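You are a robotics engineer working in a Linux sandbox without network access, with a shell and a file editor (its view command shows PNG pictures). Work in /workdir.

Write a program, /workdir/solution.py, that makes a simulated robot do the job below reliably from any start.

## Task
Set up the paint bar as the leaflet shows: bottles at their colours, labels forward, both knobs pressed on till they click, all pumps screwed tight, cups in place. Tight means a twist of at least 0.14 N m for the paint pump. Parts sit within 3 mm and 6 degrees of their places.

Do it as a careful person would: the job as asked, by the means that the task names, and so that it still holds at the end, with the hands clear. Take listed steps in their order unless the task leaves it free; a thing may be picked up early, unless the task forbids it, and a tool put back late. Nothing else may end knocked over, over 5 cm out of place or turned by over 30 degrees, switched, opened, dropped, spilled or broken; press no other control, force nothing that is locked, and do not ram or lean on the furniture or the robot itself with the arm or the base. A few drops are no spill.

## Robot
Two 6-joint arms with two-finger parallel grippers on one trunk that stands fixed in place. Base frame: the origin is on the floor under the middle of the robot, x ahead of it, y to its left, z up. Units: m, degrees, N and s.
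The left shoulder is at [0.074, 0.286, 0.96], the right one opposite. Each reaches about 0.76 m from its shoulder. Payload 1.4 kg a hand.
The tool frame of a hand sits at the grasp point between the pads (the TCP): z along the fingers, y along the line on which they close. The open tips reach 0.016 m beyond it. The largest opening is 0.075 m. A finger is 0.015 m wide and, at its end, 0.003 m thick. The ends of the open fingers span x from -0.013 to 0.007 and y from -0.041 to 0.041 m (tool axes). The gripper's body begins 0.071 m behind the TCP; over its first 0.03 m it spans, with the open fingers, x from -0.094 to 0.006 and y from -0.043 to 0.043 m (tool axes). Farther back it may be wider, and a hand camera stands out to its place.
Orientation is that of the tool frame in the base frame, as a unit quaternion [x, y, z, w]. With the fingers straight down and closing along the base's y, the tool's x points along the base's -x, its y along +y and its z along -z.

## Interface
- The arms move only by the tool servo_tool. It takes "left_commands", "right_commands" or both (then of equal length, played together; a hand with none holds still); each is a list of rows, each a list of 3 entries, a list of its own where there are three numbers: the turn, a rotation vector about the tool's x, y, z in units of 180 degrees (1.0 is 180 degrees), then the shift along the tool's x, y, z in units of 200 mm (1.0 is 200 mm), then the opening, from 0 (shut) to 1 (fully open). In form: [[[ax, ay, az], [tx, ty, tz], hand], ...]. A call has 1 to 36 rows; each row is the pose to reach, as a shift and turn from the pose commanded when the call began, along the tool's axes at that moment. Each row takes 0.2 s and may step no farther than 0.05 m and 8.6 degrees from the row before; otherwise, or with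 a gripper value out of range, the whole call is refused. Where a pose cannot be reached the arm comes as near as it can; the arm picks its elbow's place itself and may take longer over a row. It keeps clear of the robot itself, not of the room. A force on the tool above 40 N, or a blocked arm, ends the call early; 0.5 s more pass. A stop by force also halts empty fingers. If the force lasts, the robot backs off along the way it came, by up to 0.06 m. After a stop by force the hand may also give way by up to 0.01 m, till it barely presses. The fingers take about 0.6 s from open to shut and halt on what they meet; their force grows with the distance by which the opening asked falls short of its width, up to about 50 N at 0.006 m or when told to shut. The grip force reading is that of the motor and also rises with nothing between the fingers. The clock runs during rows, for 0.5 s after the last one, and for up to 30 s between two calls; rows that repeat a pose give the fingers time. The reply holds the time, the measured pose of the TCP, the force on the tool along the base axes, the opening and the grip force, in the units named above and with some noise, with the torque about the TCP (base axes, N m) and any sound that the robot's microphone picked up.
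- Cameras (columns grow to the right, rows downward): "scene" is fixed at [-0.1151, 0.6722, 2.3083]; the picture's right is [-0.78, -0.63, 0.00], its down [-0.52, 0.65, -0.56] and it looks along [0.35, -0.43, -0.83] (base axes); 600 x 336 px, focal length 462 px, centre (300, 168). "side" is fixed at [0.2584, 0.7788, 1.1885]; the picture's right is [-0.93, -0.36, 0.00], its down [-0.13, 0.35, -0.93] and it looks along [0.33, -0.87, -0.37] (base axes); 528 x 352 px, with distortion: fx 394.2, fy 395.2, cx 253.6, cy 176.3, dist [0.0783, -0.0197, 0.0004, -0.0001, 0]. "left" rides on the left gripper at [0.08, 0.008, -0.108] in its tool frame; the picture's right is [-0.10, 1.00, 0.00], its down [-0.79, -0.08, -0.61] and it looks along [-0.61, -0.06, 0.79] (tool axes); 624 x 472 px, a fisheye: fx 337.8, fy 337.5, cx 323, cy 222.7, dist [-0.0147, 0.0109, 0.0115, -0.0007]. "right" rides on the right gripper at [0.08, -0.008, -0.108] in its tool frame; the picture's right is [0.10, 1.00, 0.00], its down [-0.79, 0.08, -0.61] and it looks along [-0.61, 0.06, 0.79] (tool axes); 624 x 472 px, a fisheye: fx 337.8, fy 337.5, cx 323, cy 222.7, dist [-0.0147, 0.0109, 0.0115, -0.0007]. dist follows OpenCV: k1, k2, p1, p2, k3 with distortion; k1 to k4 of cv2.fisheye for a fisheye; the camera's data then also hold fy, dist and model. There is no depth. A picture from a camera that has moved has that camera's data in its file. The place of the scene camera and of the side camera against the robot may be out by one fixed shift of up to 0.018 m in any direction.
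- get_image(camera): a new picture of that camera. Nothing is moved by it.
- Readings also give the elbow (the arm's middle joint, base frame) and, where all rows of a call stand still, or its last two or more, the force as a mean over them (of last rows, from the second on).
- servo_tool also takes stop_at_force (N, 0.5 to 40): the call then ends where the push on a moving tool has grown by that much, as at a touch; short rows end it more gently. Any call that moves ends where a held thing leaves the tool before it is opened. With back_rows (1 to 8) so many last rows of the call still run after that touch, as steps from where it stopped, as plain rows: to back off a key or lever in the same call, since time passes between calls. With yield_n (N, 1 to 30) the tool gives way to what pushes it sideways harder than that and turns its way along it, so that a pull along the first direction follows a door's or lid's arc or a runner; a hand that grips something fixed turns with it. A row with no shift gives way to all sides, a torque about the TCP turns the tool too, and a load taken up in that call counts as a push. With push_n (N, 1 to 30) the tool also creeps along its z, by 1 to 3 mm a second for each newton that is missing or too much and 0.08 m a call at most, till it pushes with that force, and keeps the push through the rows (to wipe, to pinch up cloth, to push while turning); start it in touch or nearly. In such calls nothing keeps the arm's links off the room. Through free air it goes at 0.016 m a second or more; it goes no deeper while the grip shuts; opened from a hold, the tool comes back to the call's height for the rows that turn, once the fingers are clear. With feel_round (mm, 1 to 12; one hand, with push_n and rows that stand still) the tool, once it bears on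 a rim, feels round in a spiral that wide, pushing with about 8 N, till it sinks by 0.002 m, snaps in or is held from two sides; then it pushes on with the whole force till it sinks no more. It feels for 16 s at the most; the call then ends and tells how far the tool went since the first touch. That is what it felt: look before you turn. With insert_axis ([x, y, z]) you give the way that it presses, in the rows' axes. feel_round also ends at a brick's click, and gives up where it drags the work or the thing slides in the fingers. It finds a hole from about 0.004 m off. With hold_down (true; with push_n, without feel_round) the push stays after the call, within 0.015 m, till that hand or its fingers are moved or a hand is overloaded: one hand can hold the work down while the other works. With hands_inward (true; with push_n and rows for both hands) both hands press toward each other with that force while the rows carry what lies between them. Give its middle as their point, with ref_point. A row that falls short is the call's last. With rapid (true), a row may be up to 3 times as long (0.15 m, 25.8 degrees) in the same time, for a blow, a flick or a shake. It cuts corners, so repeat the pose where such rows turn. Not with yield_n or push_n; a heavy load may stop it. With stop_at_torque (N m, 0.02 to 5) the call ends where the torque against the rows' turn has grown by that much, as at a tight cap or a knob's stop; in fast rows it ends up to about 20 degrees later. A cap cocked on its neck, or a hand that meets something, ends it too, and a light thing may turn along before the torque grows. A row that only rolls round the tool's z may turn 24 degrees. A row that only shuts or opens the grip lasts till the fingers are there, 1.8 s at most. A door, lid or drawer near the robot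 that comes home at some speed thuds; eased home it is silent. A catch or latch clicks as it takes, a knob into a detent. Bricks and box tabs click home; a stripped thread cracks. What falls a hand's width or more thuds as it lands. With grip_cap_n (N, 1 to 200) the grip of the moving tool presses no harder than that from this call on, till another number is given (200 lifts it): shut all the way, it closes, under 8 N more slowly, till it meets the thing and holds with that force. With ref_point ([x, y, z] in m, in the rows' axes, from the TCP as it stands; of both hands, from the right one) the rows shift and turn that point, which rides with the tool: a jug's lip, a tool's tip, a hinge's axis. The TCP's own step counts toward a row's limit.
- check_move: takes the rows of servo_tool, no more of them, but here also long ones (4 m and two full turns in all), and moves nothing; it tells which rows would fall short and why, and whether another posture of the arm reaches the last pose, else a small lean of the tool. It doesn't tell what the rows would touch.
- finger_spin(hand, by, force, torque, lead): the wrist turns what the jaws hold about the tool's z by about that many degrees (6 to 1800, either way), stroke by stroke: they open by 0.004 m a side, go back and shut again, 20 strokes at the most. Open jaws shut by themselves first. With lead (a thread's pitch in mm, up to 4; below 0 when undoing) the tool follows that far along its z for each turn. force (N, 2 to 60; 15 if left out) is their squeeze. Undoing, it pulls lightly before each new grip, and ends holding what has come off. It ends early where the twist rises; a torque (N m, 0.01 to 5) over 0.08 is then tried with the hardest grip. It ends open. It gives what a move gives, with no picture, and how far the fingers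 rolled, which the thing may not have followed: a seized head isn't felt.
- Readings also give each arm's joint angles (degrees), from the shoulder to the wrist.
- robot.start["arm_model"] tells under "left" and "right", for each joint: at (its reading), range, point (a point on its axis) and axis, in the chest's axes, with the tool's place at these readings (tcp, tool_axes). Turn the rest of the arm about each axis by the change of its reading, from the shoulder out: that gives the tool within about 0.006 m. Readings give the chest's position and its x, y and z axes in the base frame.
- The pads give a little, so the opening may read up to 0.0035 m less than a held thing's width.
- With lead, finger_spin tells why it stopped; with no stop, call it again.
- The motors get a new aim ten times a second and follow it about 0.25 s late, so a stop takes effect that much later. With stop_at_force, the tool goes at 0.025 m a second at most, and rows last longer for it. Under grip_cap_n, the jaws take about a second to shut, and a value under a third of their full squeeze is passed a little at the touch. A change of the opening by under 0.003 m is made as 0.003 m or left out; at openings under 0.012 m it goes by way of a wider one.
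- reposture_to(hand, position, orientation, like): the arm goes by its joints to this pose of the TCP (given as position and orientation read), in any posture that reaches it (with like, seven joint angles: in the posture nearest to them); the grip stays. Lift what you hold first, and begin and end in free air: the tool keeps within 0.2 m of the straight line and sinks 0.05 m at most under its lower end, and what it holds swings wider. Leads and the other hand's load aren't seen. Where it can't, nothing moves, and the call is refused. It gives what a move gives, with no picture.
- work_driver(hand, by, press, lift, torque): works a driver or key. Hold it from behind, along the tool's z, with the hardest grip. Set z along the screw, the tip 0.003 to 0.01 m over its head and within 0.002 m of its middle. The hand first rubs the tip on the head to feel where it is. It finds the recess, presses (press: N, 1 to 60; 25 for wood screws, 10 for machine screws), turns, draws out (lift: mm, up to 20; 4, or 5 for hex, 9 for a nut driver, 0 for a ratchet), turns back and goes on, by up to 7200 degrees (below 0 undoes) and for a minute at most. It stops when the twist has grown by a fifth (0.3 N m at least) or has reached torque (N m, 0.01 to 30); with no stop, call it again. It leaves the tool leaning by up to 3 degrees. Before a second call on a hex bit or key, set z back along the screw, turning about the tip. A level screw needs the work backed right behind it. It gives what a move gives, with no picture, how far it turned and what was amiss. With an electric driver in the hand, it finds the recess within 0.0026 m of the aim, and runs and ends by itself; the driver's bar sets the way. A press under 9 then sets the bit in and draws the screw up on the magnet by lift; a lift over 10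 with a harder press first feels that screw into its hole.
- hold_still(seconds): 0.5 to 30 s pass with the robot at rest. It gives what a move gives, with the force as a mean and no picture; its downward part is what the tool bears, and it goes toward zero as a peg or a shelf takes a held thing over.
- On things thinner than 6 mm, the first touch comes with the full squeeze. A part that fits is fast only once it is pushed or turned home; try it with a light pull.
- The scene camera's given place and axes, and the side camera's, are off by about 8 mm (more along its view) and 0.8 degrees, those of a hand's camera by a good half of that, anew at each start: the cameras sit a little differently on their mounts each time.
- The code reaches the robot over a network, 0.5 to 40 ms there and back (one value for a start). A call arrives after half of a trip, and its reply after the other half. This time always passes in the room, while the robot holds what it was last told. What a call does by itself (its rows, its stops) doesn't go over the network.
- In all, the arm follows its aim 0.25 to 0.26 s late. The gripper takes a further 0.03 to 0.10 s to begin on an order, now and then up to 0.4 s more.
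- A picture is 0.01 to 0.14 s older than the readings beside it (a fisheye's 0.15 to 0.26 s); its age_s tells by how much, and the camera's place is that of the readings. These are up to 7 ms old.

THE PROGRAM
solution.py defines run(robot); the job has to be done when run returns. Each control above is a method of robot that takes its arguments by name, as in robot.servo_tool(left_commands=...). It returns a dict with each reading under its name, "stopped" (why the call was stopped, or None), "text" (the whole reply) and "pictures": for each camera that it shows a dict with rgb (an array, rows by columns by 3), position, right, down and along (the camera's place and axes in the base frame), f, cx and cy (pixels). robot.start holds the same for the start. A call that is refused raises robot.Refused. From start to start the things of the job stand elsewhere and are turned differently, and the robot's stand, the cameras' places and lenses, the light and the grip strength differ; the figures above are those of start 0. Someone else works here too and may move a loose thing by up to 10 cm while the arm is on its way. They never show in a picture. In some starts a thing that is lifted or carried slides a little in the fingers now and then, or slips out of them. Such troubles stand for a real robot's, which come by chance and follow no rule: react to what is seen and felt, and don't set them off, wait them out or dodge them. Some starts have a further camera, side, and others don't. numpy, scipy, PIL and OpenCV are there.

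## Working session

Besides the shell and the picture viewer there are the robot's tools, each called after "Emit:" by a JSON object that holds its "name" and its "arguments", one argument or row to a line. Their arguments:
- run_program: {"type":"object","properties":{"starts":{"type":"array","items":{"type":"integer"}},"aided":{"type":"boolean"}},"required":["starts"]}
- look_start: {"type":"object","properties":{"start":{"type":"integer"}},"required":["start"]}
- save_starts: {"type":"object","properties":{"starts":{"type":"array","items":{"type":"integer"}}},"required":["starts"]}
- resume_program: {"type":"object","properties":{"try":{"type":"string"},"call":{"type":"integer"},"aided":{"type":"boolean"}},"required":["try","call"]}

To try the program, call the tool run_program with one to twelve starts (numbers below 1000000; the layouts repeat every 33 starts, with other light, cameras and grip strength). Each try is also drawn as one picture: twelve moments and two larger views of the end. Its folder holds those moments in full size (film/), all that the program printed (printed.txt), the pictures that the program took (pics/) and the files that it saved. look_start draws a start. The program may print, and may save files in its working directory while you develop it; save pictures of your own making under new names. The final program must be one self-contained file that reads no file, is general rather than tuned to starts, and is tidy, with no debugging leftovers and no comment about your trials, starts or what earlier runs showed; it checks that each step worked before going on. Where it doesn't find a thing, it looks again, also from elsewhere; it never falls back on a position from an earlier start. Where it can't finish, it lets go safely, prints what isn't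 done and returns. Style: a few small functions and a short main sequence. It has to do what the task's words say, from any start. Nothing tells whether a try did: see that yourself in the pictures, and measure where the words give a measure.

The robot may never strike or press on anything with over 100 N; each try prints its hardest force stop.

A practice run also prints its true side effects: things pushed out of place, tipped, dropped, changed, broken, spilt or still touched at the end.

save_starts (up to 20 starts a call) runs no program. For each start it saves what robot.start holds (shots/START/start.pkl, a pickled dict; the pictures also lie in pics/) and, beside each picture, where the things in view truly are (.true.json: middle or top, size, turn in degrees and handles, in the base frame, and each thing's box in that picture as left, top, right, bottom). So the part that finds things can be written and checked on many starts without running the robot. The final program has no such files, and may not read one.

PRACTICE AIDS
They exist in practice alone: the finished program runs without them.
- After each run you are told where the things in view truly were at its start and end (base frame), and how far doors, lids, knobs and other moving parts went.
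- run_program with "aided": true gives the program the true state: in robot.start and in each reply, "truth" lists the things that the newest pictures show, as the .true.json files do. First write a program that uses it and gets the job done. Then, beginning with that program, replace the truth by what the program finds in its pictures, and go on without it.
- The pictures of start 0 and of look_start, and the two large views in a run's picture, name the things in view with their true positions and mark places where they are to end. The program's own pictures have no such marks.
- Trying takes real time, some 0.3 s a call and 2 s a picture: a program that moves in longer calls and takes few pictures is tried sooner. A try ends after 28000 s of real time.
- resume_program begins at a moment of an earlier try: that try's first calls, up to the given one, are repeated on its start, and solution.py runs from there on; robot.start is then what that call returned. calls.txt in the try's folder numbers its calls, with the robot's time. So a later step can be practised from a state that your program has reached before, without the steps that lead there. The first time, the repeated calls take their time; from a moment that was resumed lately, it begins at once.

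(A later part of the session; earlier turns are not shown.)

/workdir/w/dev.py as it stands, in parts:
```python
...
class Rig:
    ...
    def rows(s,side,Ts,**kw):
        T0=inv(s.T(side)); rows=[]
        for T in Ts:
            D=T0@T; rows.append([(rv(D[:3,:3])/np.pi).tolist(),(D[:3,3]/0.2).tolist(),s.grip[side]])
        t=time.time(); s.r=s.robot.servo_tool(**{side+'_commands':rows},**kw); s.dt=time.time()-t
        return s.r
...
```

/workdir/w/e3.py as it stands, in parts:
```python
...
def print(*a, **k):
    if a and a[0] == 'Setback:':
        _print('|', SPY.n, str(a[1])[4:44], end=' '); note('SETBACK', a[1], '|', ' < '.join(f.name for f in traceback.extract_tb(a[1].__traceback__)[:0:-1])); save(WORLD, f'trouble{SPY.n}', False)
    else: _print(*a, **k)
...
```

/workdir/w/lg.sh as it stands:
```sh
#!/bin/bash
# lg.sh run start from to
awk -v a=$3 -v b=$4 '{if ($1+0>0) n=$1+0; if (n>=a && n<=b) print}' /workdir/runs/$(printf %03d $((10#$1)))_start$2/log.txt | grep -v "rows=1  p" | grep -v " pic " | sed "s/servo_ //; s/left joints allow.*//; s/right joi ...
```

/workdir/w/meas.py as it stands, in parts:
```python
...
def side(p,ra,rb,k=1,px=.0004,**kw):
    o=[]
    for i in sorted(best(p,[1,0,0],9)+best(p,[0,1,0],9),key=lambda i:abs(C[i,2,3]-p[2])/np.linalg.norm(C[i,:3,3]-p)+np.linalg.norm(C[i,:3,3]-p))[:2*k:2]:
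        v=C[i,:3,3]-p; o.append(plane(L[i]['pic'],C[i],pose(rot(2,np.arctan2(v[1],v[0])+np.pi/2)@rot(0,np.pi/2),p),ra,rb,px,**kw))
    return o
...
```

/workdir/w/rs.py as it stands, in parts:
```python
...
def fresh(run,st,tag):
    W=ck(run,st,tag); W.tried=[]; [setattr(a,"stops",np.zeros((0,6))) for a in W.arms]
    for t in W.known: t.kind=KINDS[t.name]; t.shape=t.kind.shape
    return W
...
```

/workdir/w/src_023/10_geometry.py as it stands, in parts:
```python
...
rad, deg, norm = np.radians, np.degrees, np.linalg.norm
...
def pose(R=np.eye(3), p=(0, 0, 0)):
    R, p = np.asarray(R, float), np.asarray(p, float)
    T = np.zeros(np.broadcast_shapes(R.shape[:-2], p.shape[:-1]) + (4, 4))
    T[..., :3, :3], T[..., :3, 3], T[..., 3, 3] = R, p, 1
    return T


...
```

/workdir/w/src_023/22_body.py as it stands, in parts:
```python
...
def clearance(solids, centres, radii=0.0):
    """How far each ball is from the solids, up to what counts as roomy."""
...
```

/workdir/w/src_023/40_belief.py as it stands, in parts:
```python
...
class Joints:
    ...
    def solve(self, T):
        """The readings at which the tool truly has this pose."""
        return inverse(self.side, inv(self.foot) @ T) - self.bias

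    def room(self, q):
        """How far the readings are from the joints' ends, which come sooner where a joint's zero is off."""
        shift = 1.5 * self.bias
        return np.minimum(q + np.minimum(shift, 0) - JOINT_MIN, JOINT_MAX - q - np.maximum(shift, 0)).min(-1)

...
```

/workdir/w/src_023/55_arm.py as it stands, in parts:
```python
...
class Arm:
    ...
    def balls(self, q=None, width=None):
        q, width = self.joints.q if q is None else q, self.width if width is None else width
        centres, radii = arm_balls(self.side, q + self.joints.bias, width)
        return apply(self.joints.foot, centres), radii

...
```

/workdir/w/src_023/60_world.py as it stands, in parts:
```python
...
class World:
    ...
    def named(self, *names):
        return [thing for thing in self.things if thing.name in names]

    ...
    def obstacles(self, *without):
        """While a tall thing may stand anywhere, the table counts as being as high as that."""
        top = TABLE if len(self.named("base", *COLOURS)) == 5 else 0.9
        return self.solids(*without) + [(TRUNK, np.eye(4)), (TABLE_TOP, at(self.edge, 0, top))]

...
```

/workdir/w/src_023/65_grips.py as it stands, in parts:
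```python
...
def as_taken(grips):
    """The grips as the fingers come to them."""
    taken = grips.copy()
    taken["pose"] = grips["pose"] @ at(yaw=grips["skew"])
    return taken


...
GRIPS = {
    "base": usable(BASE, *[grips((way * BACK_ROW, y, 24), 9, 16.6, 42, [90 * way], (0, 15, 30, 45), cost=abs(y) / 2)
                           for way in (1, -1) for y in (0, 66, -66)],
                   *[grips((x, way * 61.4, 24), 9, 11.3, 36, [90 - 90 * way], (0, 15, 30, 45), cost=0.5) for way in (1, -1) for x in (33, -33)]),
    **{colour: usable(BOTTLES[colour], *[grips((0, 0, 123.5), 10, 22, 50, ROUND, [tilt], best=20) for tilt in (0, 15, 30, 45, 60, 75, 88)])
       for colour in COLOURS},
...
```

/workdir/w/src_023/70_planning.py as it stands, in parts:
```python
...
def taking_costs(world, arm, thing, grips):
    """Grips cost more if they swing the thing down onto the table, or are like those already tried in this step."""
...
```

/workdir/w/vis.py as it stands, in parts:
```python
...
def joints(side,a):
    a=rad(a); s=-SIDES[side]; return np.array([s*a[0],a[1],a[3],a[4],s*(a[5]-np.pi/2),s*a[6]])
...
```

Emit:
{"name": "run_program", "arguments": {
  "starts": [6,64,35,36,38,40,49,51,45,53],
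  "aided": true
}}

```text
start 6: the program ran to its end; ended at 3702 s after 2620 calls; force stops 0; side effects: none; picture: runs/023_start6/film.png
truly, at the start (base frame, m): paint bar base middle [0.505, -0.075, 0.816], turned 87.0 degrees; white paint bottle middle [0.705, 0.211, 0.808], turned -26.0 degrees; portion cup middle [0.44, 0.313, 0.762], turned -90.0 degrees; yellow paint bottle middle [0.547, 0.206, 0.814], turned -22.0 degrees; portion cup middle [0.422, 0.214, 0.762], turned -177.0 degrees; red paint bottle middle [0.724, 0.292, 0.808], turned -104.0 degrees; portion cup middle [0.354, 0.276, 0.762], turned -6.0 degrees; blue paint bottle middle [0.534, 0.322, 0.814], turned -4.0 degrees; portion cup middle [0.36, 0.198, 0.762], turned 115.0 degrees; neck plate middle [0.521, -0.293, 0.758], turned -1.0 degrees; cup rail middle [0.49, 0.137, 0.754], turned 0.0 degrees; paint pump middle [0.397, -0.514, 0.758], turned -112.0 degrees; paint pump middle [0.487, -0.455, 0.823], turned -1.0 degrees; paint pump middle [0.546, -0.481, 0.761], turned 91.0 degrees; paint pump middle [0.693, -0.426, 0.757], turned -9.0 degrees; post knob middle [0.345, -0.334, 0.749], turned 120.0 degrees
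truly, at the end (base frame, m): paint bar base middle [0.403, -0.079, 0.816], turned -90.0 degrees; white paint bottle middle [0.434, 0.02, 0.816], turned -91.0 degrees; portion cup middle [0.377, -0.179, 0.778], turned -49.0 degrees; yellow paint bottle middle [0.434, -0.046, 0.816], turned -91.0 degrees; portion cup middle [0.37, 0.331, 0.763], turned 65.0 degrees; red paint bottle middle [0.435, -0.112, 0.816], turned -91.0 degrees; portion cup middle [0.377, -0.113, 0.778], turned 55.0 degrees; blue paint bottle middle [0.435, -0.178, 0.816], turned -91.0 degrees; portion cup middle [0.375, -0.047, 0.778], turned -107.0 degrees; neck plate middle [0.434, -0.079, 0.861], turned 90.0 degrees; cup rail middle [0.376, -0.079, 0.766], turned 90.0 degrees; paint pump middle [0.432, 0.025, 0.842], turned -158.0 degrees; paint pump middle [0.435, -0.051, 0.842], turned 14.0 degrees; paint pump middle [0.436, -0.107, 0.842], turned 167.0 degrees; paint pump middle [0.43, -0.179, 0.843], turned -82.0 degrees; post knob middle [0.434, 0.064, 0.881], turned 78.0 degrees
su68 
DROP yellow 162 [-205.0, 206.0, 132.0] w 0 | 162 ed drop | 370 right arm was stopped in row 4 (right ha 
DROP pump 651 [-61.0, 62.0, 231.0] w 0 | 651 ed drop | 945 right arm was stopped in row 10 (right h | 1035 left arm cannot reach | 1590 right arm has met something | 1793 rail is not where it was 
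DROP rail 1869 [-135.0, 25.0, 237.0] w 0 | 1869 ed drop 
DROP cup 2035 [-88.0, -20.0, 208.0] w 0 | 2035 ed drop missing [('cup', 1)] | 2216 up is to be seen | 2270 e is no way to take the cup | 2320 e is no way to take the cup | 2370 e is no way to take the cup | 2420 e is no way to take the cup | 2470 e is no way to take the cup | 2520 e is no way to take the cup | 2570 e is no way to take the cup | 2620 e is no way to take the cup 
FAILED 15 en2620 
undone ['cup'] cpu 394

start 64: the program ran to its end; ended at 2898 s after 1836 calls; force stops 0; side effects: none; picture: runs/023_start64/film.png
truly, at the start (base frame, m): paint bar base middle [0.544, -0.029, 0.816], turned -87.0 degrees; white paint bottle middle [0.709, 0.206, 0.808], turned -97.0 degrees; portion cup middle [0.44, 0.364, 0.762], turned -90.0 degrees; yellow paint bottle middle [0.515, 0.276, 0.814], turned -94.0 degrees; portion cup middle [0.438, 0.26, 0.762], turned 87.0 degrees; red paint bottle middle [0.719, 0.368, 0.808], turned 49.0 degrees; portion cup middle [0.368, 0.343, 0.762], turned 174.0 degrees; blue paint bottle middle [0.515, 0.364, 0.814], turned -96.0 degrees; portion cup middle [0.37, 0.284, 0.762], turned -90.0 degrees; neck plate middle [0.496, -0.258, 0.758], turned -3.0 degrees; cup rail middle [0.491, 0.188, 0.754], turned 0.0 degrees; paint pump middle [0.383, -0.414, 0.823], turned -3.0 degrees; paint pump middle [0.455, -0.418, 0.823], turned -3.0 degrees; paint pump middle [0.527, -0.422, 0.823], turned -3.0 degrees; paint pump middle [0.61, -0.356, 0.76], turned -177.0 degrees; post knob middle [0.431, -0.323, 0.755], turned 91.0 degrees
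truly, at the end (base frame, m): paint bar base middle [0.405, -0.037, 0.816], turned -91.0 degrees; white paint bottle middle [0.437, 0.062, 0.816], turned -90.0 degrees; portion cup middle [0.376, -0.134, 0.778], turned -69.0 degrees; yellow paint bottle middle [0.436, -0.004, 0.816], turned -92.0 degrees; portion cup middle [0.376, -0.07, 0.778], turned -146.0 degrees; red paint bottle middle [0.59, 0.538, 0.764], turned -38.0 degrees; portion cup middle [0.447, -0.234, 0.017], turned -15.0 degrees; blue paint bottle middle [0.434, -0.137, 0.816], turned -91.0 degrees; portion cup middle [0.377, -0.003, 0.778], turned 162.0 degrees; neck plate middle [0.496, -0.258, 0.758], turned -3.0 degrees; cup rail middle [0.377, -0.036, 0.766], turned 89.0 degrees; paint pump middle [0.383, -0.414, 0.823], turned -3.0 degrees; paint pump middle [0.455, -0.418, 0.823], turned -3.0 degrees; paint pump middle [0.527, -0.422, 0.823], turned -3.0 degrees; paint pump middle [0.61, -0.356, 0.76], turned -177.0 degrees; post knob middle [0.431, -0.323, 0.755], turned 91.0 degrees
su50 
DROP red 212 [-481.0, 184.0, 132.0] w 0 | 212 ed drop | 268 e is no way to take the red | 318 e is no way to take the red | 368 e is no way to take the red | 418 e is no way to take the red | 468 e is no way to take the red | 518 e is no way to take the red | 568 e is no way to take the red | 618 e is no way to take the red 
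FAILED 2 
DROP rail 692 [-155.0, -25.0, 107.0] w 0 | 692 ed drop 
DROP cup 897 [-362.0, -65.0, 108.0] w 0 | 897 ed drop missing [('cup', 1)] | 1040 up is to be seen missing [('cup', 1)] | 1142 up is to be seen missing [('cup', 1)] | 1240 up is to be seen missing [('cup', 1)] | 1342 up is to be seen missing [('cup', 1)] | 1441 up is to be seen missing [('cup', 1)] | 1539 up is to be seen missing [('cup', 1)] | 1640 up is to be seen missing [('cup', 1)] | 1738 up is to be seen missing [('cup', 1)] | 1836 up is to be seen 
FAILED 15 en1836 
undone ['red', 'plate', 'knob', 'knob', 'pump', 'pump', 'pump', 'pump', 'cup'] cpu 511

start 35: the program ran to its end; ended at 2740 s after 1892 calls; force stops 0; side effects: none; picture: runs/023_start35/film.png
truly, at the start (base frame, m): paint bar base middle [0.453, -0.077, 0.816], turned -90.0 degrees; white paint bottle middle [0.618, 0.222, 0.808], turned 54.0 degrees; portion cup middle [0.36, 0.313, 0.762], turned -90.0 degrees; yellow paint bottle middle [0.434, 0.201, 0.814], turned 4.0 degrees; portion cup middle [0.372, 0.199, 0.762], turned -8.0 degrees; red paint bottle middle [0.525, 0.313, 0.814], turned -87.0 degrees; portion cup middle [0.29, 0.313, 0.762], turned -90.0 degrees; blue paint bottle middle [0.435, 0.313, 0.814], turned -96.0 degrees; portion cup middle [0.266, 0.232, 0.762], turned -149.0 degrees; neck plate middle [0.421, -0.294, 0.758], turned -1.0 degrees; cup rail middle [0.41, 0.137, 0.754], turned 0.0 degrees; paint pump middle [0.283, -0.49, 0.761], turned 94.0 degrees; paint pump middle [0.43, -0.493, 0.755], turned -13.0 degrees; paint pump middle [0.475, -0.4, 0.761], turned 5.0 degrees; paint pump middle [0.572, -0.417, 0.762], turned -48.0 degrees; post knob middle [0.336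, -0.383, 0.755], turned -118.0 degrees
truly, at the end (base frame, m): paint bar base middle [0.385, -0.082, 0.816], turned -90.0 degrees; white paint bottle middle [0.417, 0.017, 0.816], turned -92.0 degrees; portion cup middle [0.357, -0.114, 0.778], turned 7.0 degrees; yellow paint bottle middle [0.416, -0.049, 0.816], turned -92.0 degrees; portion cup middle [0.357, -0.18, 0.778], turned -66.0 degrees; red paint bottle middle [0.416, -0.116, 0.816], turned -92.0 degrees; portion cup middle [0.358, 0.017, 0.778], turned -173.0 degrees; blue paint bottle middle [0.415, -0.181, 0.816], turned -92.0 degrees; portion cup middle [0.357, -0.048, 0.778], turned 131.0 degrees; neck plate middle [0.415, -0.082, 0.861], turned 90.0 degrees; cup rail middle [0.357, -0.082, 0.766], turned -90.0 degrees; paint pump middle [0.417, 0.022, 0.842], turned -177.0 degrees; paint pump middle [0.419, -0.112, 0.842], turned 138.0 degrees; paint pump middle [0.419, -0.045, 0.842], turned 154.0 degrees; paint pump middle [0.41, -0.179, 0.842], turned -119.0 degrees; post knob middle [0.415, -0.226, 0.881], turned -168.0 degrees
su50 
DROP white 105 [-94.0, 96.0, 187.0] w 0 | 105 ed drop | 413 right arm was stopped in row 9 (right ha 
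DROP rail 1553 [-161.0, -58.0, 172.0] w 0 | 1553 ed drop 
DROP cup 1718 [-178.0, -30.0, 99.0] w 0 | 1718 ed drop en1892 
undone [] cpu 224

start 36: the program ran to its end; ended at 2815 s after 1996 calls; force stops 0; side effects: none; picture: runs/023_start36/film.png
truly, at the start (base frame, m): paint bar base middle [0.556, -0.137, 0.816], turned -176.0 degrees; white paint bottle middle [0.67, 0.212, 0.814], turned 130.0 degrees; portion cup middle [0.497, 0.31, 0.762], turned -88.0 degrees; yellow paint bottle middle [0.576, 0.225, 0.814], turned -92.0 degrees; portion cup middle [0.485, 0.228, 0.762], turned 127.0 degrees; red paint bottle middle [0.773, 0.232, 0.808], turned -7.0 degrees; portion cup middle [0.42, 0.338, 0.762], turned 63.0 degrees; blue paint bottle middle [0.572, 0.295, 0.814], turned -113.0 degrees; portion cup middle [0.415, 0.207, 0.762], turned -39.0 degrees; neck plate middle [0.561, -0.298, 0.758], turned 0.0 degrees; cup rail middle [0.512, 0.068, 0.752], turned -14.0 degrees; paint pump middle [0.427, -0.427, 0.761], turned -178.0 degrees; paint pump middle [0.55, -0.529, 0.749], turned -79.0 degrees; paint pump middle [0.662, -0.486, 0.761], turned -178.0 degrees; paint pump middle [0.742, -0.423, 0.757], turned 4.0 degrees; post knob middle [0.477, -0.391, 0.755], turned -133.0 degrees
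truly, at the end (base frame, m): paint bar base middle [0.45, -0.08, 0.816], turned -90.0 degrees; white paint bottle middle [0.482, 0.019, 0.816], turned -92.0 degrees; portion cup middle [0.423, -0.046, 0.778], turned -149.0 degrees; yellow paint bottle middle [0.482, -0.048, 0.816], turned -91.0 degrees; portion cup middle [0.423, -0.179, 0.778], turned 84.0 degrees; red paint bottle middle [0.481, -0.113, 0.816], turned -92.0 degrees; portion cup middle [0.423, -0.113, 0.778], turned -5.0 degrees; blue paint bottle middle [0.481, -0.179, 0.816], turned -92.0 degrees; portion cup middle [0.423, 0.02, 0.778], turned -97.0 degrees; neck plate middle [0.482, -0.081, 0.861], turned 90.0 degrees; cup rail middle [0.423, -0.08, 0.766], turned 90.0 degrees; paint pump middle [0.482, -0.042, 0.842], turned 173.0 degrees; paint pump middle [0.484, 0.014, 0.842], turned 27.0 degrees; paint pump middle [0.484, -0.175, 0.842], turned 146.0 degrees; paint pump middle [0.483, -0.108, 0.842], turned 161.0 degrees; post knob middle [0.481, -0.223, 0.881], turned -122.0 degrees
su50 
DROP yellow 206 [-43.0, -63.0, 131.0] w 0 | 206 ed drop 
DROP knob 516 [253.0, 124.0, 116.0] w 0 | 516 ed drop 
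DROP pump 779 [-181.0, 65.0, 202.0] w 0 | 779 ed drop 
DROP cup 1820 [-148.0, -33.0, 88.0] w 0 | 1820 ed drop en1996 
undone [] cpu 266

start 38: the program ran to its end; ended at 4935 s after 2548 calls; force stops 0; side effects: none; picture: runs/023_start38/film.png
truly, at the start (base frame, m): paint bar base middle [0.548, -0.051, 0.816], turned -173.0 degrees; white paint bottle middle [0.763, 0.186, 0.808], turned 73.0 degrees; portion cup middle [0.486, 0.3, 0.762], turned 124.0 degrees; yellow paint bottle middle [0.57, 0.225, 0.814], turned -91.0 degrees; portion cup middle [0.494, 0.229, 0.762], turned -87.0 degrees; red paint bottle middle [0.771, 0.286, 0.808], turned 66.0 degrees; portion cup middle [0.42, 0.305, 0.762], turned -87.0 degrees; blue paint bottle middle [0.575, 0.305, 0.814], turned 97.0 degrees; portion cup middle [0.424, 0.225, 0.762], turned -87.0 degrees; neck plate middle [0.561, -0.298, 0.758], turned 0.0 degrees; cup rail middle [0.549, 0.136, 0.754], turned 3.0 degrees; paint pump middle [0.457, -0.46, 0.823], turned 0.0 degrees; paint pump middle [0.533, -0.437, 0.761], turned -151.0 degrees; paint pump middle [0.642, -0.403, 0.761], turned -11.0 degrees; paint pump middle [0.708, -0.406, 0.761], turned -151.0 degrees; post knob middle [0.417, -0.359, 0.755], turned 129.0 degrees
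truly, at the end (base frame, m): paint bar base middle [0.45, -0.08, 0.816], turned -90.0 degrees; white paint bottle middle [0.455, 0.216, 0.77], turned 16.0 degrees; portion cup middle [0.423, -0.048, 0.778], turned 169.0 degrees; yellow paint bottle middle [0.481, -0.046, 0.816], turned -90.0 degrees; portion cup middle [0.423, -0.179, 0.778], turned -115.0 degrees; red paint bottle middle [0.481, -0.113, 0.816], turned -90.0 degrees; portion cup middle [0.424, -0.113, 0.778], turned -37.0 degrees; blue paint bottle middle [0.482, -0.178, 0.816], turned -91.0 degrees; portion cup middle [0.841, -0.229, 0.016], turned 152.0 degrees; neck plate middle [0.561, -0.298, 0.758], turned 0.0 degrees; cup rail middle [0.423, -0.08, 0.766], turned 90.0 degrees; paint pump middle [0.457, -0.46, 0.823], turned 0.0 degrees; paint pump middle [0.533, -0.437, 0.761], turned -151.0 degrees; paint pump middle [0.642, -0.403, 0.761], turned -11.0 degrees; paint pump middle [0.708, -0.406, 0.761], turned -151.0 degrees; post knob middle [0.417, -0.359, 0.755], turned 129.0 degrees
su50 
DROP white 145 [-331.0, -4.0, 186.0] w 0 | 145 ed drop missing [('cup', 1)] | 255 e is no way to take the white missing [('cup', 1)] | 358 e is no way to take the white missing [('cup', 1)] | 456 e is no way to take the white missing [('cup', 1)] | 562 e is no way to take the white missing [('cup', 1)] | 664 e is no way to take the white missing [('cup', 1)] | 767 e is no way to take the white missing [('cup', 1)] | 870 e is no way to take the white missing [('cup', 1)] | 970 e is no way to take the white 
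FAILED 0 | 1277 left arm has met something missing [('cup', 1)] 
DROP cup 1402 [-306.0, 32.0, 100.0] w 0 | 1402 ed drop missing [('cup', 2)] | 1587 up is to be seen missing [('cup', 1)] | 1756 up is to be seen missing [('cup', 1)] | 1858 up is to be seen missing [('cup', 1)] | 1956 up is to be seen missing [('cup', 1)] | 2054 up is to be seen missing [('cup', 1)] | 2154 up is to be seen missing [('cup', 1)] | 2252 up is to be seen missing [('cup', 1)] | 2352 up is to be seen missing [('cup', 1)] | 2450 up is to be seen missing [('cup', 1)] | 2548 up is to be seen 
FAILED 15 en2548 
undone ['white', 'plate', 'knob', 'knob', 'pump', 'pump', 'pump', 'pump', 'cup'] cpu 1103

start 40: the program ran to its end; ended at 2264 s after 1727 calls; force stops 0; side effects: none; picture: runs/023_start40/film.png
truly, at the start (base frame, m): paint bar base middle [0.425, 0.246, 0.816], turned 179.0 degrees; white paint bottle middle [0.669, 0.561, 0.808], turned 61.0 degrees; portion cup middle [0.399, 0.603, 0.762], turned 4.0 degrees; yellow paint bottle middle [0.48, 0.515, 0.814], turned -96.0 degrees; portion cup middle [0.406, 0.526, 0.762], turned -92.0 degrees; red paint bottle middle [0.573, 0.6, 0.814], turned -89.0 degrees; portion cup middle [0.322, 0.592, 0.762], turned 65.0 degrees; blue paint bottle middle [0.491, 0.616, 0.814], turned 128.0 degrees; portion cup middle [0.336, 0.529, 0.762], turned -92.0 degrees; neck plate middle [0.445, 0.003, 0.758], turned -2.0 degrees; cup rail middle [0.452, 0.428, 0.754], turned -2.0 degrees; paint pump middle [0.307, -0.186, 0.755], turned -91.0 degrees; paint pump middle [0.45, -0.215, 0.753], turned -82.0 degrees; paint pump middle [0.5, -0.112, 0.761], turned -107.0 degrees; paint pump middle [0.606, -0.163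, 0.817], turned -70.0 degrees; post knob middle [0.383, -0.037, 0.755], turned 73.0 degrees
truly, at the end (base frame, m): paint bar base middle [0.403, 0.215, 0.816], turned -90.0 degrees; white paint bottle middle [0.434, 0.314, 0.816], turned -91.0 degrees; portion cup middle [0.376, 0.248, 0.778], turned -119.0 degrees; yellow paint bottle middle [0.434, 0.247, 0.816], turned -90.0 degrees; portion cup middle [0.377, 0.115, 0.778], turned 176.0 degrees; red paint bottle middle [0.435, 0.182, 0.816], turned -91.0 degrees; portion cup middle [0.377, 0.181, 0.778], turned 97.0 degrees; blue paint bottle middle [0.434, 0.115, 0.816], turned -90.0 degrees; portion cup middle [0.348, 0.463, 0.762], turned 31.0 degrees; neck plate middle [0.445, 0.003, 0.758], turned -2.0 degrees; cup rail middle [0.376, 0.214, 0.766], turned 90.0 degrees; paint pump middle [0.307, -0.186, 0.755], turned -91.0 degrees; paint pump middle [0.45, -0.215, 0.753], turned -82.0 degrees; paint pump middle [0.5, -0.112, 0.761], turned -107.0 degrees; paint pump middle [0.606, -0.163, 0.817], turned -70.0 degrees; post knob middle [0.383, -0.037, 0.755], turned 73.0 degrees
su50 
DROP red 220 [-8.0, 205.0, 137.0] w 0 | 220 ed drop | 334 left arm was stopped in row 16 (left han | 451 e is no way to take the plate | 504 e is no way to take the plate | 554 e is no way to take the plate | 604 e is no way to take the plate | 654 e is no way to take the plate | 704 e is no way to take the plate | 754 e is no way to take the plate | 804 e is no way to take the plate | 854 e is no way to take the plate 
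FAILED 4 
DROP cup 996 [-90.0, -64.0, 80.0] w 1 | 996 ed drop | 1128 cup is not to be seen over its seat | 1185 fingers do not get round the cup missing [('cup', 1)] | 1323 up is to be seen | 1377 e is no way to take the cup | 1427 e is no way to take the cup | 1477 e is no way to take the cup | 1527 e is no way to take the cup | 1577 e is no way to take the cup | 1627 e is no way to take the cup | 1677 e is no way to take the cup | 1727 e is no way to take the cup 
FAILED 15 en1727 
undone ['plate', 'knob', 'knob', 'pump', 'pump', 'pump', 'pump', 'cup'] cpu 274

start 49: the program ran to its end; ended at 1625 s after 1195 calls; force stops 0; side effects: none; picture: runs/023_start49/film.png
truly, at the start (base frame, m): paint bar base middle [0.436, -0.119, 0.816], turned 170.0 degrees; white paint bottle middle [0.582, 0.192, 0.814], turned -84.0 degrees; portion cup middle [0.416, 0.278, 0.762], turned -89.0 degrees; yellow paint bottle middle [0.492, 0.191, 0.814], turned -93.0 degrees; portion cup middle [0.408, 0.171, 0.762], turned 39.0 degrees; red paint bottle middle [0.581, 0.28, 0.814], turned -86.0 degrees; portion cup middle [0.34, 0.292, 0.762], turned 24.0 degrees; blue paint bottle middle [0.491, 0.279, 0.814], turned -95.0 degrees; portion cup middle [0.303, 0.195, 0.76], turned 141.0 degrees; neck plate middle [0.468, -0.306, 0.758], turned -7.0 degrees; cup rail middle [0.469, 0.102, 0.754], turned 1.0 degrees; paint pump middle [0.345, -0.455, 0.823], turned -7.0 degrees; paint pump middle [0.409, -0.488, 0.758], turned -50.0 degrees; paint pump middle [0.495, -0.433, 0.761], turned -32.0 degrees; paint pump middle [0.641, -0.428, 0.758], turned 15.0 degrees; post knob middle [0.328, -0.368, 0.755], turned 98.0 degrees
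truly, at the end (base frame, m): paint bar base middle [0.413, -0.102, 0.818], turned -90.0 degrees; white paint bottle middle [0.507, 0.102, 0.786], turned -80.0 degrees; portion cup middle [0.416, 0.278, 0.762], turned -89.0 degrees; yellow paint bottle middle [0.443, -0.069, 0.817], turned -89.0 degrees; portion cup middle [0.408, 0.171, 0.762], turned 39.0 degrees; red paint bottle middle [0.444, -0.135, 0.818], turned -91.0 degrees; portion cup middle [0.34, 0.292, 0.762], turned 24.0 degrees; blue paint bottle middle [0.444, -0.201, 0.819], turned -91.0 degrees; portion cup middle [0.303, 0.195, 0.76], turned 141.0 degrees; neck plate middle [0.468, -0.306, 0.758], turned -7.0 degrees; cup rail middle [0.469, 0.103, 0.754], turned 1.0 degrees; paint pump middle [0.345, -0.455, 0.823], turned -7.0 degrees; paint pump middle [0.409, -0.488, 0.758], turned -50.0 degrees; paint pump middle [0.495, -0.433, 0.761], turned -32.0 degrees; paint pump middle [0.641, -0.428, 0.757], turned 15.0 degrees; post knob middle [0.328, -0.368, 0.755], turned 98.0 degrees
su50 
DROP white 88 [-85.0, 84.0, 135.0] w 0 | 88 ed drop | 159 fingers missed the white | 229 fingers missed the white | 299 fingers missed the white | 368 fingers missed the white | 436 fingers missed the white | 502 fingers missed the white | 570 fingers missed the white | 636 fingers missed the white 
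FAILED 0 | 794 e is no way to take the rail | 845 e is no way to take the rail | 895 e is no way to take the rail | 945 e is no way to take the rail | 995 e is no way to take the rail | 1045 e is no way to take the rail | 1095 e is no way to take the rail | 1145 e is no way to take the rail | 1195 e is no way to take the rail 
FAILED 11 en1195 
undone ['white', 'plate', 'knob', 'knob', 'pump', 'pump', 'pump', 'pump', 'rail', 'cup', 'cup', 'cup', 'cup'] cpu 315

start 51: the program ran to its end; ended at 1386 s after 1081 calls; force stops 0; side effects: none; picture: runs/023_start51/film.png
truly, at the start (base frame, m): paint bar base middle [0.444, -0.053, 0.816], turned -160.0 degrees; white paint bottle middle [0.576, 0.295, 0.814], turned 176.0 degrees; portion cup middle [0.42, 0.35, 0.762], turned 80.0 degrees; yellow paint bottle middle [0.485, 0.275, 0.814], turned -94.0 degrees; portion cup middle [0.41, 0.283, 0.762], turned -90.0 degrees; red paint bottle middle [0.575, 0.363, 0.814], turned -87.0 degrees; portion cup middle [0.34, 0.363, 0.762], turned -90.0 degrees; blue paint bottle middle [0.485, 0.363, 0.814], turned -96.0 degrees; portion cup middle [0.312, 0.262, 0.762], turned 22.0 degrees; neck plate middle [0.459, -0.247, 0.758], turned 3.0 degrees; cup rail middle [0.46, 0.187, 0.754], turned 0.0 degrees; paint pump middle [0.32, -0.389, 0.751], turned -77.0 degrees; paint pump middle [0.434, -0.411, 0.823], turned 3.0 degrees; paint pump middle [0.52, -0.443, 0.761], turned -152.0 degrees; paint pump middle [0.577, -0.33, 0.762], turned -142.0 degrees; post knob middle [0.311, -0.332, 0.755], turned -19.0 degrees
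truly, at the end (base frame, m): paint bar base middle [0.405, -0.031, 0.816], turned -89.0 degrees; white paint bottle middle [0.435, 0.069, 0.816], turned -90.0 degrees; portion cup middle [0.379, -0.13, 0.778], turned -9.0 degrees; yellow paint bottle middle [0.535, 0.299, 0.77], turned 87.0 degrees; portion cup middle [0.378, -0.065, 0.778], turned 44.0 degrees; red paint bottle middle [0.437, -0.064, 0.816], turned -89.0 degrees; portion cup middle [0.378, 0.001, 0.778], turned 40.0 degrees; blue paint bottle middle [0.437, -0.129, 0.816], turned -90.0 degrees; portion cup middle [0.377, 0.067, 0.778], turned -157.0 degrees; neck plate middle [0.459, -0.247, 0.758], turned 3.0 degrees; cup rail middle [0.378, -0.031, 0.766], turned 91.0 degrees; paint pump middle [0.32, -0.389, 0.751], turned -77.0 degrees; paint pump middle [0.434, -0.411, 0.823], turned 3.0 degrees; paint pump middle [0.52, -0.443, 0.761], turned -152.0 degrees; paint pump middle [0.577, -0.33, 0.762], turned -142.0 degrees; post knob middle [0.311, -0.332, 0.755], turned -19.0 degrees
su50 | 111 white is the wrong way round 
DROP yellow 236 [-159.0, 144.0, 134.0] w 0 | 236 ed drop | 292 e is no way to take the yellow | 342 e is no way to take the yellow | 392 e is no way to take the yellow | 442 e is no way to take the yellow | 492 e is no way to take the yellow | 542 e is no way to take the yellow | 592 e is no way to take the yellow | 642 e is no way to take the yellow 
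FAILED 1 
DROP rail 755 [-159.0, -24.0, 109.0] w 0 | 755 ed drop 
DROP cup 909 [-246.0, -48.0, 90.0] w 0 | 909 ed drop en1081 
undone ['yellow', 'plate', 'knob', 'knob', 'pump', 'pump', 'pump', 'pump'] cpu 161

start 45: the program ran to its end; ended at 2616 s after 1768 calls; force stops 0; side effects: none; picture: runs/023_start45/film.png
truly, at the start (base frame, m): paint bar base middle [0.542, -0.033, 0.816], turned -94.0 degrees; white paint bottle middle [0.584, 0.256, 0.814], turned 71.0 degrees; portion cup middle [0.432, 0.358, 0.762], turned -89.0 degrees; yellow paint bottle middle [0.509, 0.272, 0.814], turned -93.0 degrees; portion cup middle [0.434, 0.278, 0.762], turned -89.0 degrees; red paint bottle middle [0.701, 0.309, 0.808], turned -12.0 degrees; portion cup middle [0.362, 0.357, 0.762], turned -89.0 degrees; blue paint bottle middle [0.507, 0.36, 0.814], turned -95.0 degrees; portion cup middle [0.364, 0.277, 0.762], turned -89.0 degrees; neck plate middle [0.511, -0.248, 0.758], turned 0.0 degrees; cup rail middle [0.486, 0.184, 0.754], turned 1.0 degrees; paint pump middle [0.409, -0.454, 0.761], turned 120.0 degrees; paint pump middle [0.542, -0.366, 0.761], turned -74.0 degrees; paint pump middle [0.596, -0.451, 0.761], turned -172.0 degrees; paint pump middle [0.706, -0.346, 0.755], turned -176.0 degrees; post knob middle [0.405, -0.317, 0.761], turned -90.0 degrees
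truly, at the end (base frame, m): paint bar base middle [0.4, -0.031, 0.816], turned -90.0 degrees; white paint bottle middle [0.431, 0.068, 0.816], turned -91.0 degrees; portion cup middle [0.373, -0.063, 0.778], turned 19.0 degrees; yellow paint bottle middle [0.431, 0.002, 0.816], turned -91.0 degrees; portion cup middle [0.373, -0.13, 0.778], turned -144.0 degrees; red paint bottle middle [0.431, -0.064, 0.816], turned -91.0 degrees; portion cup middle [0.372, 0.002, 0.778], turned -157.0 degrees; blue paint bottle middle [0.431, -0.13, 0.816], turned -91.0 degrees; portion cup middle [0.372, 0.068, 0.778], turned -11.0 degrees; neck plate middle [0.431, -0.031, 0.861], turned 90.0 degrees; cup rail middle [0.372, -0.031, 0.766], turned 90.0 degrees; paint pump middle [0.426, -0.001, 0.842], turned -60.0 degrees; paint pump middle [0.432, 0.073, 0.842], turned 160.0 degrees; paint pump middle [0.427, -0.128, 0.842], turned -118.0 degrees; paint pump middle [0.432, -0.059, 0.842], turned 170.0 degrees; post knob middle [0.43, 0.112, 0.881], turned -1.0 degrees
su50 
DROP blue 238 [-132.0, 119.0, 254.0] w 0 | 238 ed drop 
DROP pump 867 [-20.0, 72.0, 243.0] w 0 | 867 ed drop 
DROP cup 1634 [-359.0, -51.0, 122.0] w 0 | 1634 ed drop en1768 
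undone [] cpu 264

start 53: the program ran to its end; ended at 1494 s after 1213 calls; force stops 0; side effects: none; picture: runs/023_start53/film.png
truly, at the start (base frame, m): paint bar base middle [0.54, -0.034, 0.816], turned -93.0 degrees; white paint bottle middle [0.64, 0.267, 0.814], turned 0.0 degrees; portion cup middle [0.46, 0.363, 0.762], turned -90.0 degrees; yellow paint bottle middle [0.535, 0.275, 0.814], turned -94.0 degrees; portion cup middle [0.46, 0.283, 0.762], turned -90.0 degrees; red paint bottle middle [0.625, 0.363, 0.814], turned -87.0 degrees; portion cup middle [0.39, 0.363, 0.762], turned -90.0 degrees; blue paint bottle middle [0.518, 0.351, 0.814], turned 0.0 degrees; portion cup middle [0.39, 0.283, 0.762], turned -90.0 degrees; neck plate middle [0.511, -0.248, 0.758], turned 0.0 degrees; cup rail middle [0.51, 0.187, 0.754], turned 0.0 degrees; paint pump middle [0.407, -0.41, 0.823], turned 0.0 degrees; paint pump middle [0.479, -0.41, 0.823], turned 0.0 degrees; paint pump middle [0.532, -0.447, 0.761], turned 145.0 degrees; paint pump middle [0.7, -0.389, 0.756], turned 14.0 degrees; post knob middle [0.357, -0.356, 0.755], turned -56.0 degrees
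truly, at the end (base frame, m): paint bar base middle [0.404, -0.033, 0.816], turned -89.0 degrees; white paint bottle middle [0.435, 0.066, 0.816], turned -89.0 degrees; portion cup middle [0.379, -0.132, 0.778], turned -73.0 degrees; yellow paint bottle middle [0.436, 0.0, 0.816], turned -90.0 degrees; portion cup middle [0.378, -0.066, 0.778], turned -120.0 degrees; red paint bottle middle [0.436, -0.065, 0.816], turned -89.0 degrees; portion cup middle [0.376, 0.001, 0.778], turned -25.0 degrees; blue paint bottle middle [0.566, 0.33, 0.77], turned -13.0 degrees; portion cup middle [0.375, 0.067, 0.778], turned -18.0 degrees; neck plate middle [0.511, -0.248, 0.758], turned 0.0 degrees; cup rail middle [0.377, -0.033, 0.766], turned -89.0 degrees; paint pump middle [0.407, -0.41, 0.823], turned 0.0 degrees; paint pump middle [0.479, -0.41, 0.823], turned 0.0 degrees; paint pump middle [0.532, -0.447, 0.761], turned 145.0 degrees; paint pump middle [0.7, -0.389, 0.756], turned 14.0 degrees; post knob middle [0.357, -0.356, 0.755], turned -56.0 degrees
su51 | 57 base is not where it was 
DROP blue 294 [-181.0, 120.0, 242.0] w 0 | 294 ed drop | 366 fingers missed the blue | 434 fingers missed the blue | 498 fingers missed the blue | 560 left arm cannot reach | 629 fingers missed the blue | 696 fingers missed the blue | 763 fingers missed the blue | 831 fingers missed the blue 
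FAILED 3 
DROP rail 850 [-219.0, 33.0, 242.0] w 0 | 850 ed drop | 975 rail does not sit in its seat en1213 
undone ['blue', 'plate', 'knob', 'knob', 'pump', 'pump', 'pump', 'pump'] cpu 148
```

```bash
cd /workdir/w; cat > t81.py <<'E'
from rs import *
import glob
for st,tag,name in ((64,'trouble268','red'),(38,'trouble255','white'),(49,'trouble159','white'),(51,'trouble292','yellow'),(53,'trouble366','blue'),(40,'trouble451','plate'),(6,'trouble2270','cup'),(40,'trouble1377','cup')):
    W=fresh(23,st,tag); W.setbacks=1
    t=[x for x in W.named(name) if not x.parent][0]
    G=GRIPS[name]
    print(st,name,1e3*t.middle,'axis',np.round(t.pose[:3,2],2).tolist(),'yaxis',np.round(t.pose[:3,1],2).tolist(),'edge %.2f'%W.edge,[ (a.side[0],int(np.isfinite(c:=taking_costs(W,a,t,G)).sum()),round(float(c.min()),1)) for a in W.arms], 'loads',[bool(a.load) for a in W.arms], 'lost',[x.name for x in W.known if x.lost])
E
python t81.py; cat plan2d.py | head -30
```

```text
64 red [587.03 542.99 763.64] axis [0.61, 0.79, -0.0] yaxis [-0.01, -0.0, -1.0] edge 0.31 [('l', 0, inf), ('r', 0, inf)] loads [False, False] lost []
38 white [459.42 185.94 771.5 ] axis [0.25, -0.97, 0.03] yaxis [-0.01, 0.03, 1.0] edge 0.36 [('l', 0, inf), ('r', 0, inf)] loads [False, False] lost ['cup']
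49 white [497.16  70.79 784.96] axis [-0.04, -1.0, 0.01] yaxis [1.0, -0.04, -0.02] edge 0.25 [('l', 3, 3.1), ('r', 2, 2.2)] loads [False, False] lost []
51 yellow [539.12 266.8  769.62] axis [0.15, -0.99, 0.0] yaxis [0.99, 0.15, 0.0] edge 0.26 [('l', 0, inf), ('r', 0, inf)] loads [False, False] lost []
53 blue [582.   289.67 772.2 ] axis [-0.25, -0.97, 0.0] yaxis [-0.0, -0.0, -1.0] edge 0.33 [('l', 10, 2.3), ('r', 0, inf)] loads [False, False] lost []
40 plate [443.75   5.31 758.36] axis [0.0, 0.01, 1.0] yaxis [-0.03, -1.0, 0.01] edge 0.26 [('l', 0, inf), ('r', 0, inf)] loads [False, False] lost []
6 cup [481.3  -88.99 774.39] axis [0.08, -0.13, 0.99] yaxis [0.11, 0.99, 0.12] edge 0.32 [('l', 0, inf), ('r', 0, inf)] loads [False, False] lost []
40 cup [343.94 466.59 762.76] axis [0.48, -0.87, 0.13] yaxis [0.37, 0.34, 0.86] edge 0.26 [('l', 34, 2.7), ('r', 0, inf)] loads [False, False] lost []
from rs import *
def top(W,extra=(),box=(0.0,0.95,-0.7,0.2),px=900):
    s=px/(box[1]-box[0]); im=np.full((px,int(s*(box[3]-box[2])),3),255,np.uint8)
    def P(p): return (int((box[3]-p[1])*s),int((box[1]-p[0])*s))
    cv2.line(im,P((W.edge,-1)),P((W.edge,1)),(150,150,150),1)
    for t in W.things:
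        for p in apply(t.pose,t.shape.skin): cv2.circle(im,P(p),1,(0,0,0) if t.name=='pump' else (200,120,0),-1)
    for (c,r),col in extra:
        for a,b in zip(c,r): cv2.circle(im,P(a),max(int(b*s),1),col,1)
    return im
if __name__=='__main__':
    W=fresh(21,28,'trouble1108'); t=[p for p in W.named('pump') if not p.parent][0]; arm=W.arms[1]
    print(t.pose.round(3), [(x.name,x.pose[:3,3].round(3)) for x in W.named('rack','right tray')])
    g=GRIPS['pump']; T=t.pose@as_taken(g)['pose']; q=arm.joints.solve(T); room=deg(arm.joints.room(q)); ok=room>0
    print(len(g),ok.sum())
    S=W.obstacles(t,*W.arms); names=[x.name for x in W.things if x is not t]+['trunk','table']
    rows=[]
    for k in np.where(ok)[0]:
        c,r=arm.balls(q[k],g['opening'][k]); cl=[clearance([s],c,r).min() for s in S]
        rows.append((min(cl),k,names[int(np.argmin(cl))]))
    rows.sort(reverse=True)
    for cl,k,n in rows[:14]: print('%.1f'%(1e3*cl),n,'room %.0f'%room[k],'tilt %.0f'%deg(np.arccos(-T[k,2,2])),'w',g['width'][k],'skew %.0f'%deg(g['skew'][k]),deg(q[k]).round(), T[k,:3,3].round(3))
    k=rows[0][1]; cv2.imwrite('a.png',top(W,[(arm.balls(q[k],g['opening'][k]),(0,0,255))]))
```

```bash
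cd /workdir/w; cat > why.py <<'E'
from rs import *
def why(W,t,G=None,n=4):
    g=GRIPS[t.name] if G is None else G
    S=W.obstacles(t,*W.arms); names=[x.name for x in W.things if x is not t]+['trunk','table']
    for arm in W.arms:
        T=t.pose@as_taken(g)['pose']; q=arm.joints.solve(T); room=deg(arm.joints.room(q)); ok=(room>0)&(T[:,2,2]<0.1); rows=[]
        for k in np.where(ok)[0][:400]:
            c,r=arm.balls(q[k],g['opening'][k]); cl=[clearance([s],c,r).min() for s in S]; rows.append((min(cl),k,names[int(np.argmin(cl))]))
        rows.sort(reverse=True)
        print(' ',arm.side,len(rows),' | '.join('%.1f %s room %.0f tilt %.0f w%.0f'%(1e3*cl,nm,room[k],deg(np.arccos(-T[k,2,2])),1e3*g['width'][k]) for cl,k,nm in rows[:n]))
if __name__=='__main__':
    W=fresh(23,40,'trouble451'); t=W.named('plate')[0]; why(W,t)
    print([(x.name,(1e3*x.middle).round().tolist()) for x in W.named('base','right tray','rack','plate','knob')])
    W=fresh(23,40,'survey'); t=W.named('plate')[0]; why(W,t)
    print([(x.name,(1e3*x.middle).round().tolist()) for x in W.named('base','right tray','rack','plate','knob')])
E
python why.py; W=200 ./lg.sh 23 40 325 455 | grep "^#" | cut -c1-200 | head -30
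```

```text
  left 5 -0.9 knob room 66 tilt 30 w42 | -1.1 knob room 55 tilt 20 w42 | -1.7 knob room 39 tilt 10 w42 | -2.4 knob room 16 tilt 0 w42
  right 5 -0.9 knob room 65 tilt 30 w42 | -1.1 knob room 52 tilt 20 w42 | -1.7 knob room 36 tilt 10 w42 | -2.4 knob room 8 tilt 0 w42
[('base', [402.0, 218.0, 817.0]), ('right tray', [440.0, -82.0, 749.0]), ('rack', [444.0, -152.0, 798.0]), ('plate', [444.0, 5.0, 758.0]), ('knob', [458.0, -41.0, 756.0]), ('knob', [382.0, -35.0, 756.0])]
  left 5 -0.5 knob room 66 tilt 30 w42 | -1.0 knob room 55 tilt 20 w42 | -1.6 knob room 39 tilt 10 w42 | -2.3 knob room 16 tilt 0 w42
  right 5 -0.5 knob room 65 tilt 30 w42 | -1.0 knob room 52 tilt 20 w42 | -1.6 knob room 36 tilt 10 w42 | -2.3 knob room 9 tilt 0 w42
[('base', [422.0, 249.0, 817.0]), ('right tray', [440.0, -82.0, 749.0]), ('rack', [444.0, -152.0, 798.0]), ('plate', [443.0, 5.0, 759.0]), ('knob', [457.0, -41.0, 756.0]), ('knob', [381.0, -35.0, 756.0])]
# look 333 l blu 0.52/73(1)
# width 23.2 blue true [-402. 89. 105.] yaw -142 tilt 0 z [0.777, 0.913] | mine [-404.2 90.5 106.9] yaw 127.1 tilt 0.4
# SETBACK the left arm was stopped in row 16 (left hand): the held thing left the tool; the commanded pose is now the measured one | take_stop < play < _p < follow < _f < travel < insert < insert < in
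# [trouble334] call 334 t=468 cpu=75
# look 338 l blu 0.01/98!(1)
# missing []
# look 393 l blu 0.58/87(4) red 0.75/48(1) yel 0.53/51(2) whi 0.41/44(3)
# look 398 l blu 0.55/68(1) red 0.52/41(2) yel 0.38/30!(0) whi 0.29/28!(0)
# look 402 l blu 0.62/100(1) red 0.45/13(1) yel 0.63/85(1) whi 0.60/72(3)
# look 405 l blu 0.63/96(2) red 0.58/72(2) yel 0.59/75(0) whi 0.47/36(1)
# take blue left cost 2.0 tilt 30 w 22 signs [ 0. -0.5 -2.9 -1.3]
# look 410 l blu 0.60/92(1) yel 0.56/39(0) whi 0.47/38(1)
# look 414 l blu 0.57/92(0) yel 0.60/18(0) whi 0.53/19(0)
# look 421 l blu 0.64/75(1) yel 0.61/15(0) whi 0.57/20(0)
# width 23.6 blue true [ -2. 175. 96.] yaw 138 tilt 0 z [0.768, 0.905] | mine [ -2.4 175. 97.5] yaw 137.1 tilt 0.3
# look 429 l bas 0.72/36(1) blu 0.48/64(1) red 0.33/47!(2)
# look 431 r bas 0.52/170(1) blu 0.61/71(1)
# look 434 l bas 0.69/37(0) blu 0.53/62(0) red 0.35/47!(2)
# look 436 r bas 0.51/167(0) blu 0.54/71(1)
# hook 0 [-0.8 -0.8 7.5]
# look 445 l bas 0.59/51(1) blu 0.45/53(0) red 0.35/58!(1)
# look 447 r bas 0.50/170(1) blu 0.53/52(1)
# sits 0.8 blue true [100. 31. 76.] yaw 0 tilt 0 z [0.748, 0.884] | mine [99.1 30.7 76.6] yaw -0.1 tilt 0.4
# look 451 r bas 0.48/171(0) blu 0.54/86(1)
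# sits 0.5
# done blue true [100. 31. 76.] yaw 0 tilt 0 z [0.748, 0.884] | mine [99. 31. 76.] yaw -0.0 tilt 0.2
# [blue3] call 451 t=638 cpu=107
# SETBACK there is no way to take the plate | take_for < fetch < install
# [trouble451] call 451 t=638 cpu=108
```

```bash
cd /workdir/w; for a in "49 100 160" "53 310 367" "51 250 293" "38 160 256"; do set -- $a; W=150 ./lg.sh 23 $1 $2 $3 | grep "^# look\|^# take" | head -6 | cut -c1-110; echo; done
```

```text
# take white right cost 3.1 tilt 46 w 22 signs [ 2.6 0. 0. -2.2]
# look 150 r whi 0.26/98!(5)
# look 154 r whi 0.25/104!(3)

# take blue left cost 4.1 tilt 15 w 22 signs [ 3.2 -2.1 0. 0. ]
# look 355 l blu 0.48/42(10) cup 0.22/37!(1) cup 0.17/35!(1)
# look 359 l blu 0.47/41(4) rai 0.13/93!(3) cup 0.23/37!(1) cup 0.12/37!(1) cup 0.21/23!(1)


# look 255 l whi 0.53/55(1)
```

```bash
cd /workdir/w; python sv.py 23 49 150 23/53 355 23/38 255 23/51 292
```

```text
Traceback (most recent call last):
  File "/workdir/w/sv.py", line 18, in <module>
    n,*r=a.split(':'); ims.append(show(getview(run,st,n),r[0] if r else None,1.1,int(r[1]) if len(r)>1 else 80)); labels.append(f'{st}.{n}')
                                       ~~~~~~~^^^^^^^^^^
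  File "/workdir/w/sv.py", line 4, in getview
    v=View.__new__(View); v.rgb,v.free,v.dist,v.focal,v.middle,v.table,v.camera,things,state,scr,v.tool,v.width=pickle.load(open(f'/workdir/runs/{int(run):03d}_start{st}/v_{n}.pkl','rb'))
                                                                                                                            ~~~~^^^^^^^^^^^^^^^^^^^^^^^^^^^^^^^^^^^^^^^^^^^^^^^^^^^^^^^^^^
FileNotFoundError: [Errno 2] No such file or directory: '/workdir/runs/023_start51/v_292.pkl'
```

View /workdir/w/a.png

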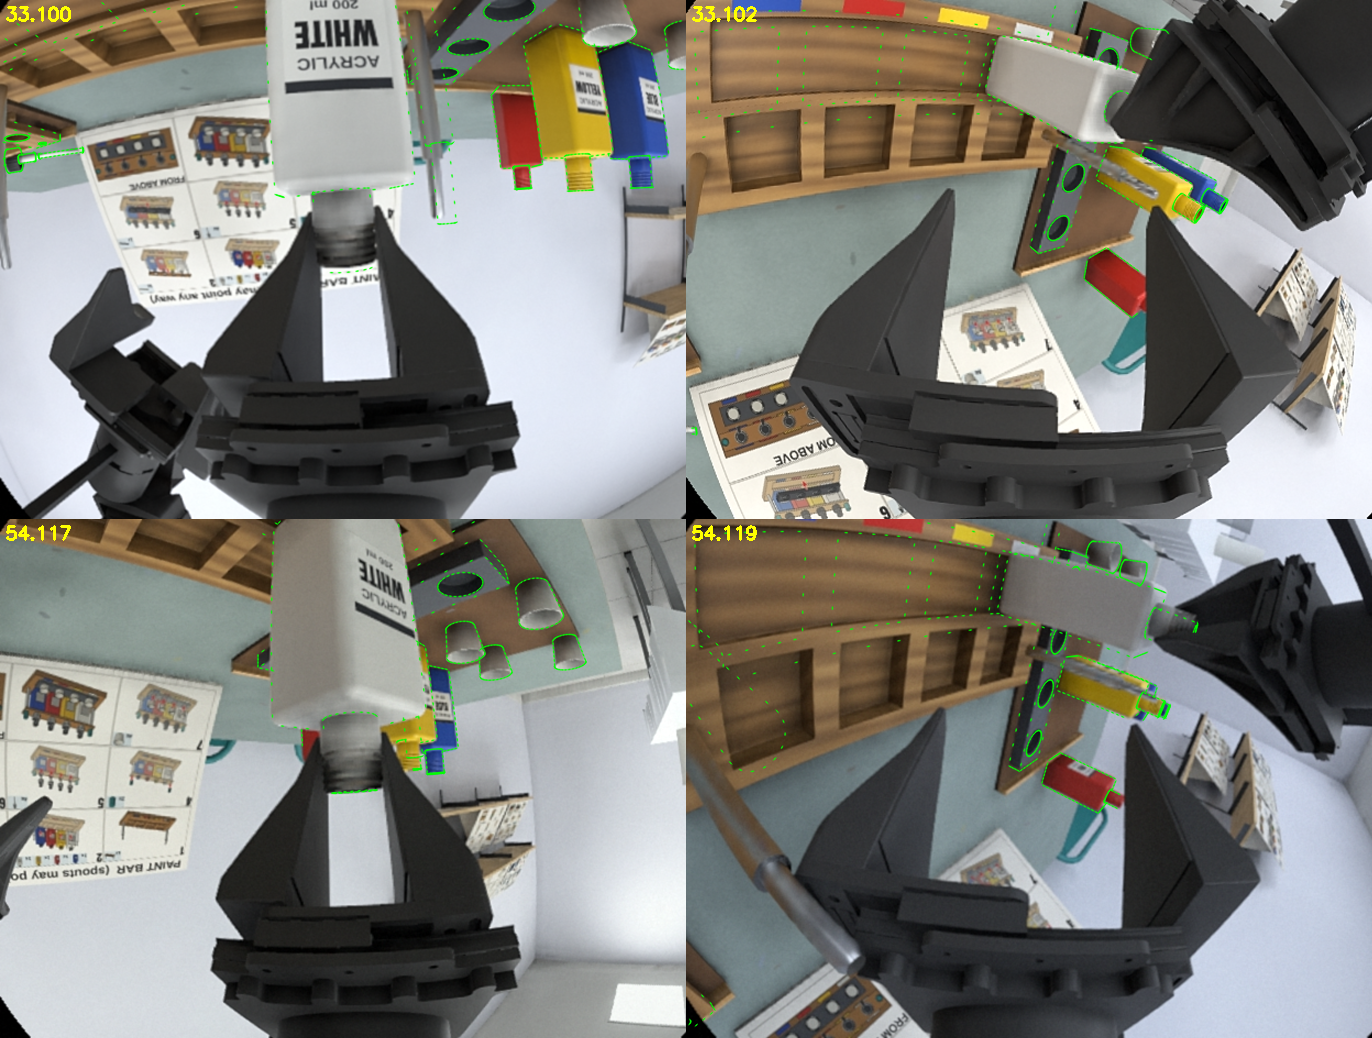

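```bash
cd /workdir/w; python sv.py 23 49 150:white:120 23/53 355:blue:150 23/38 255:white:120
```

```text
(no output)
```

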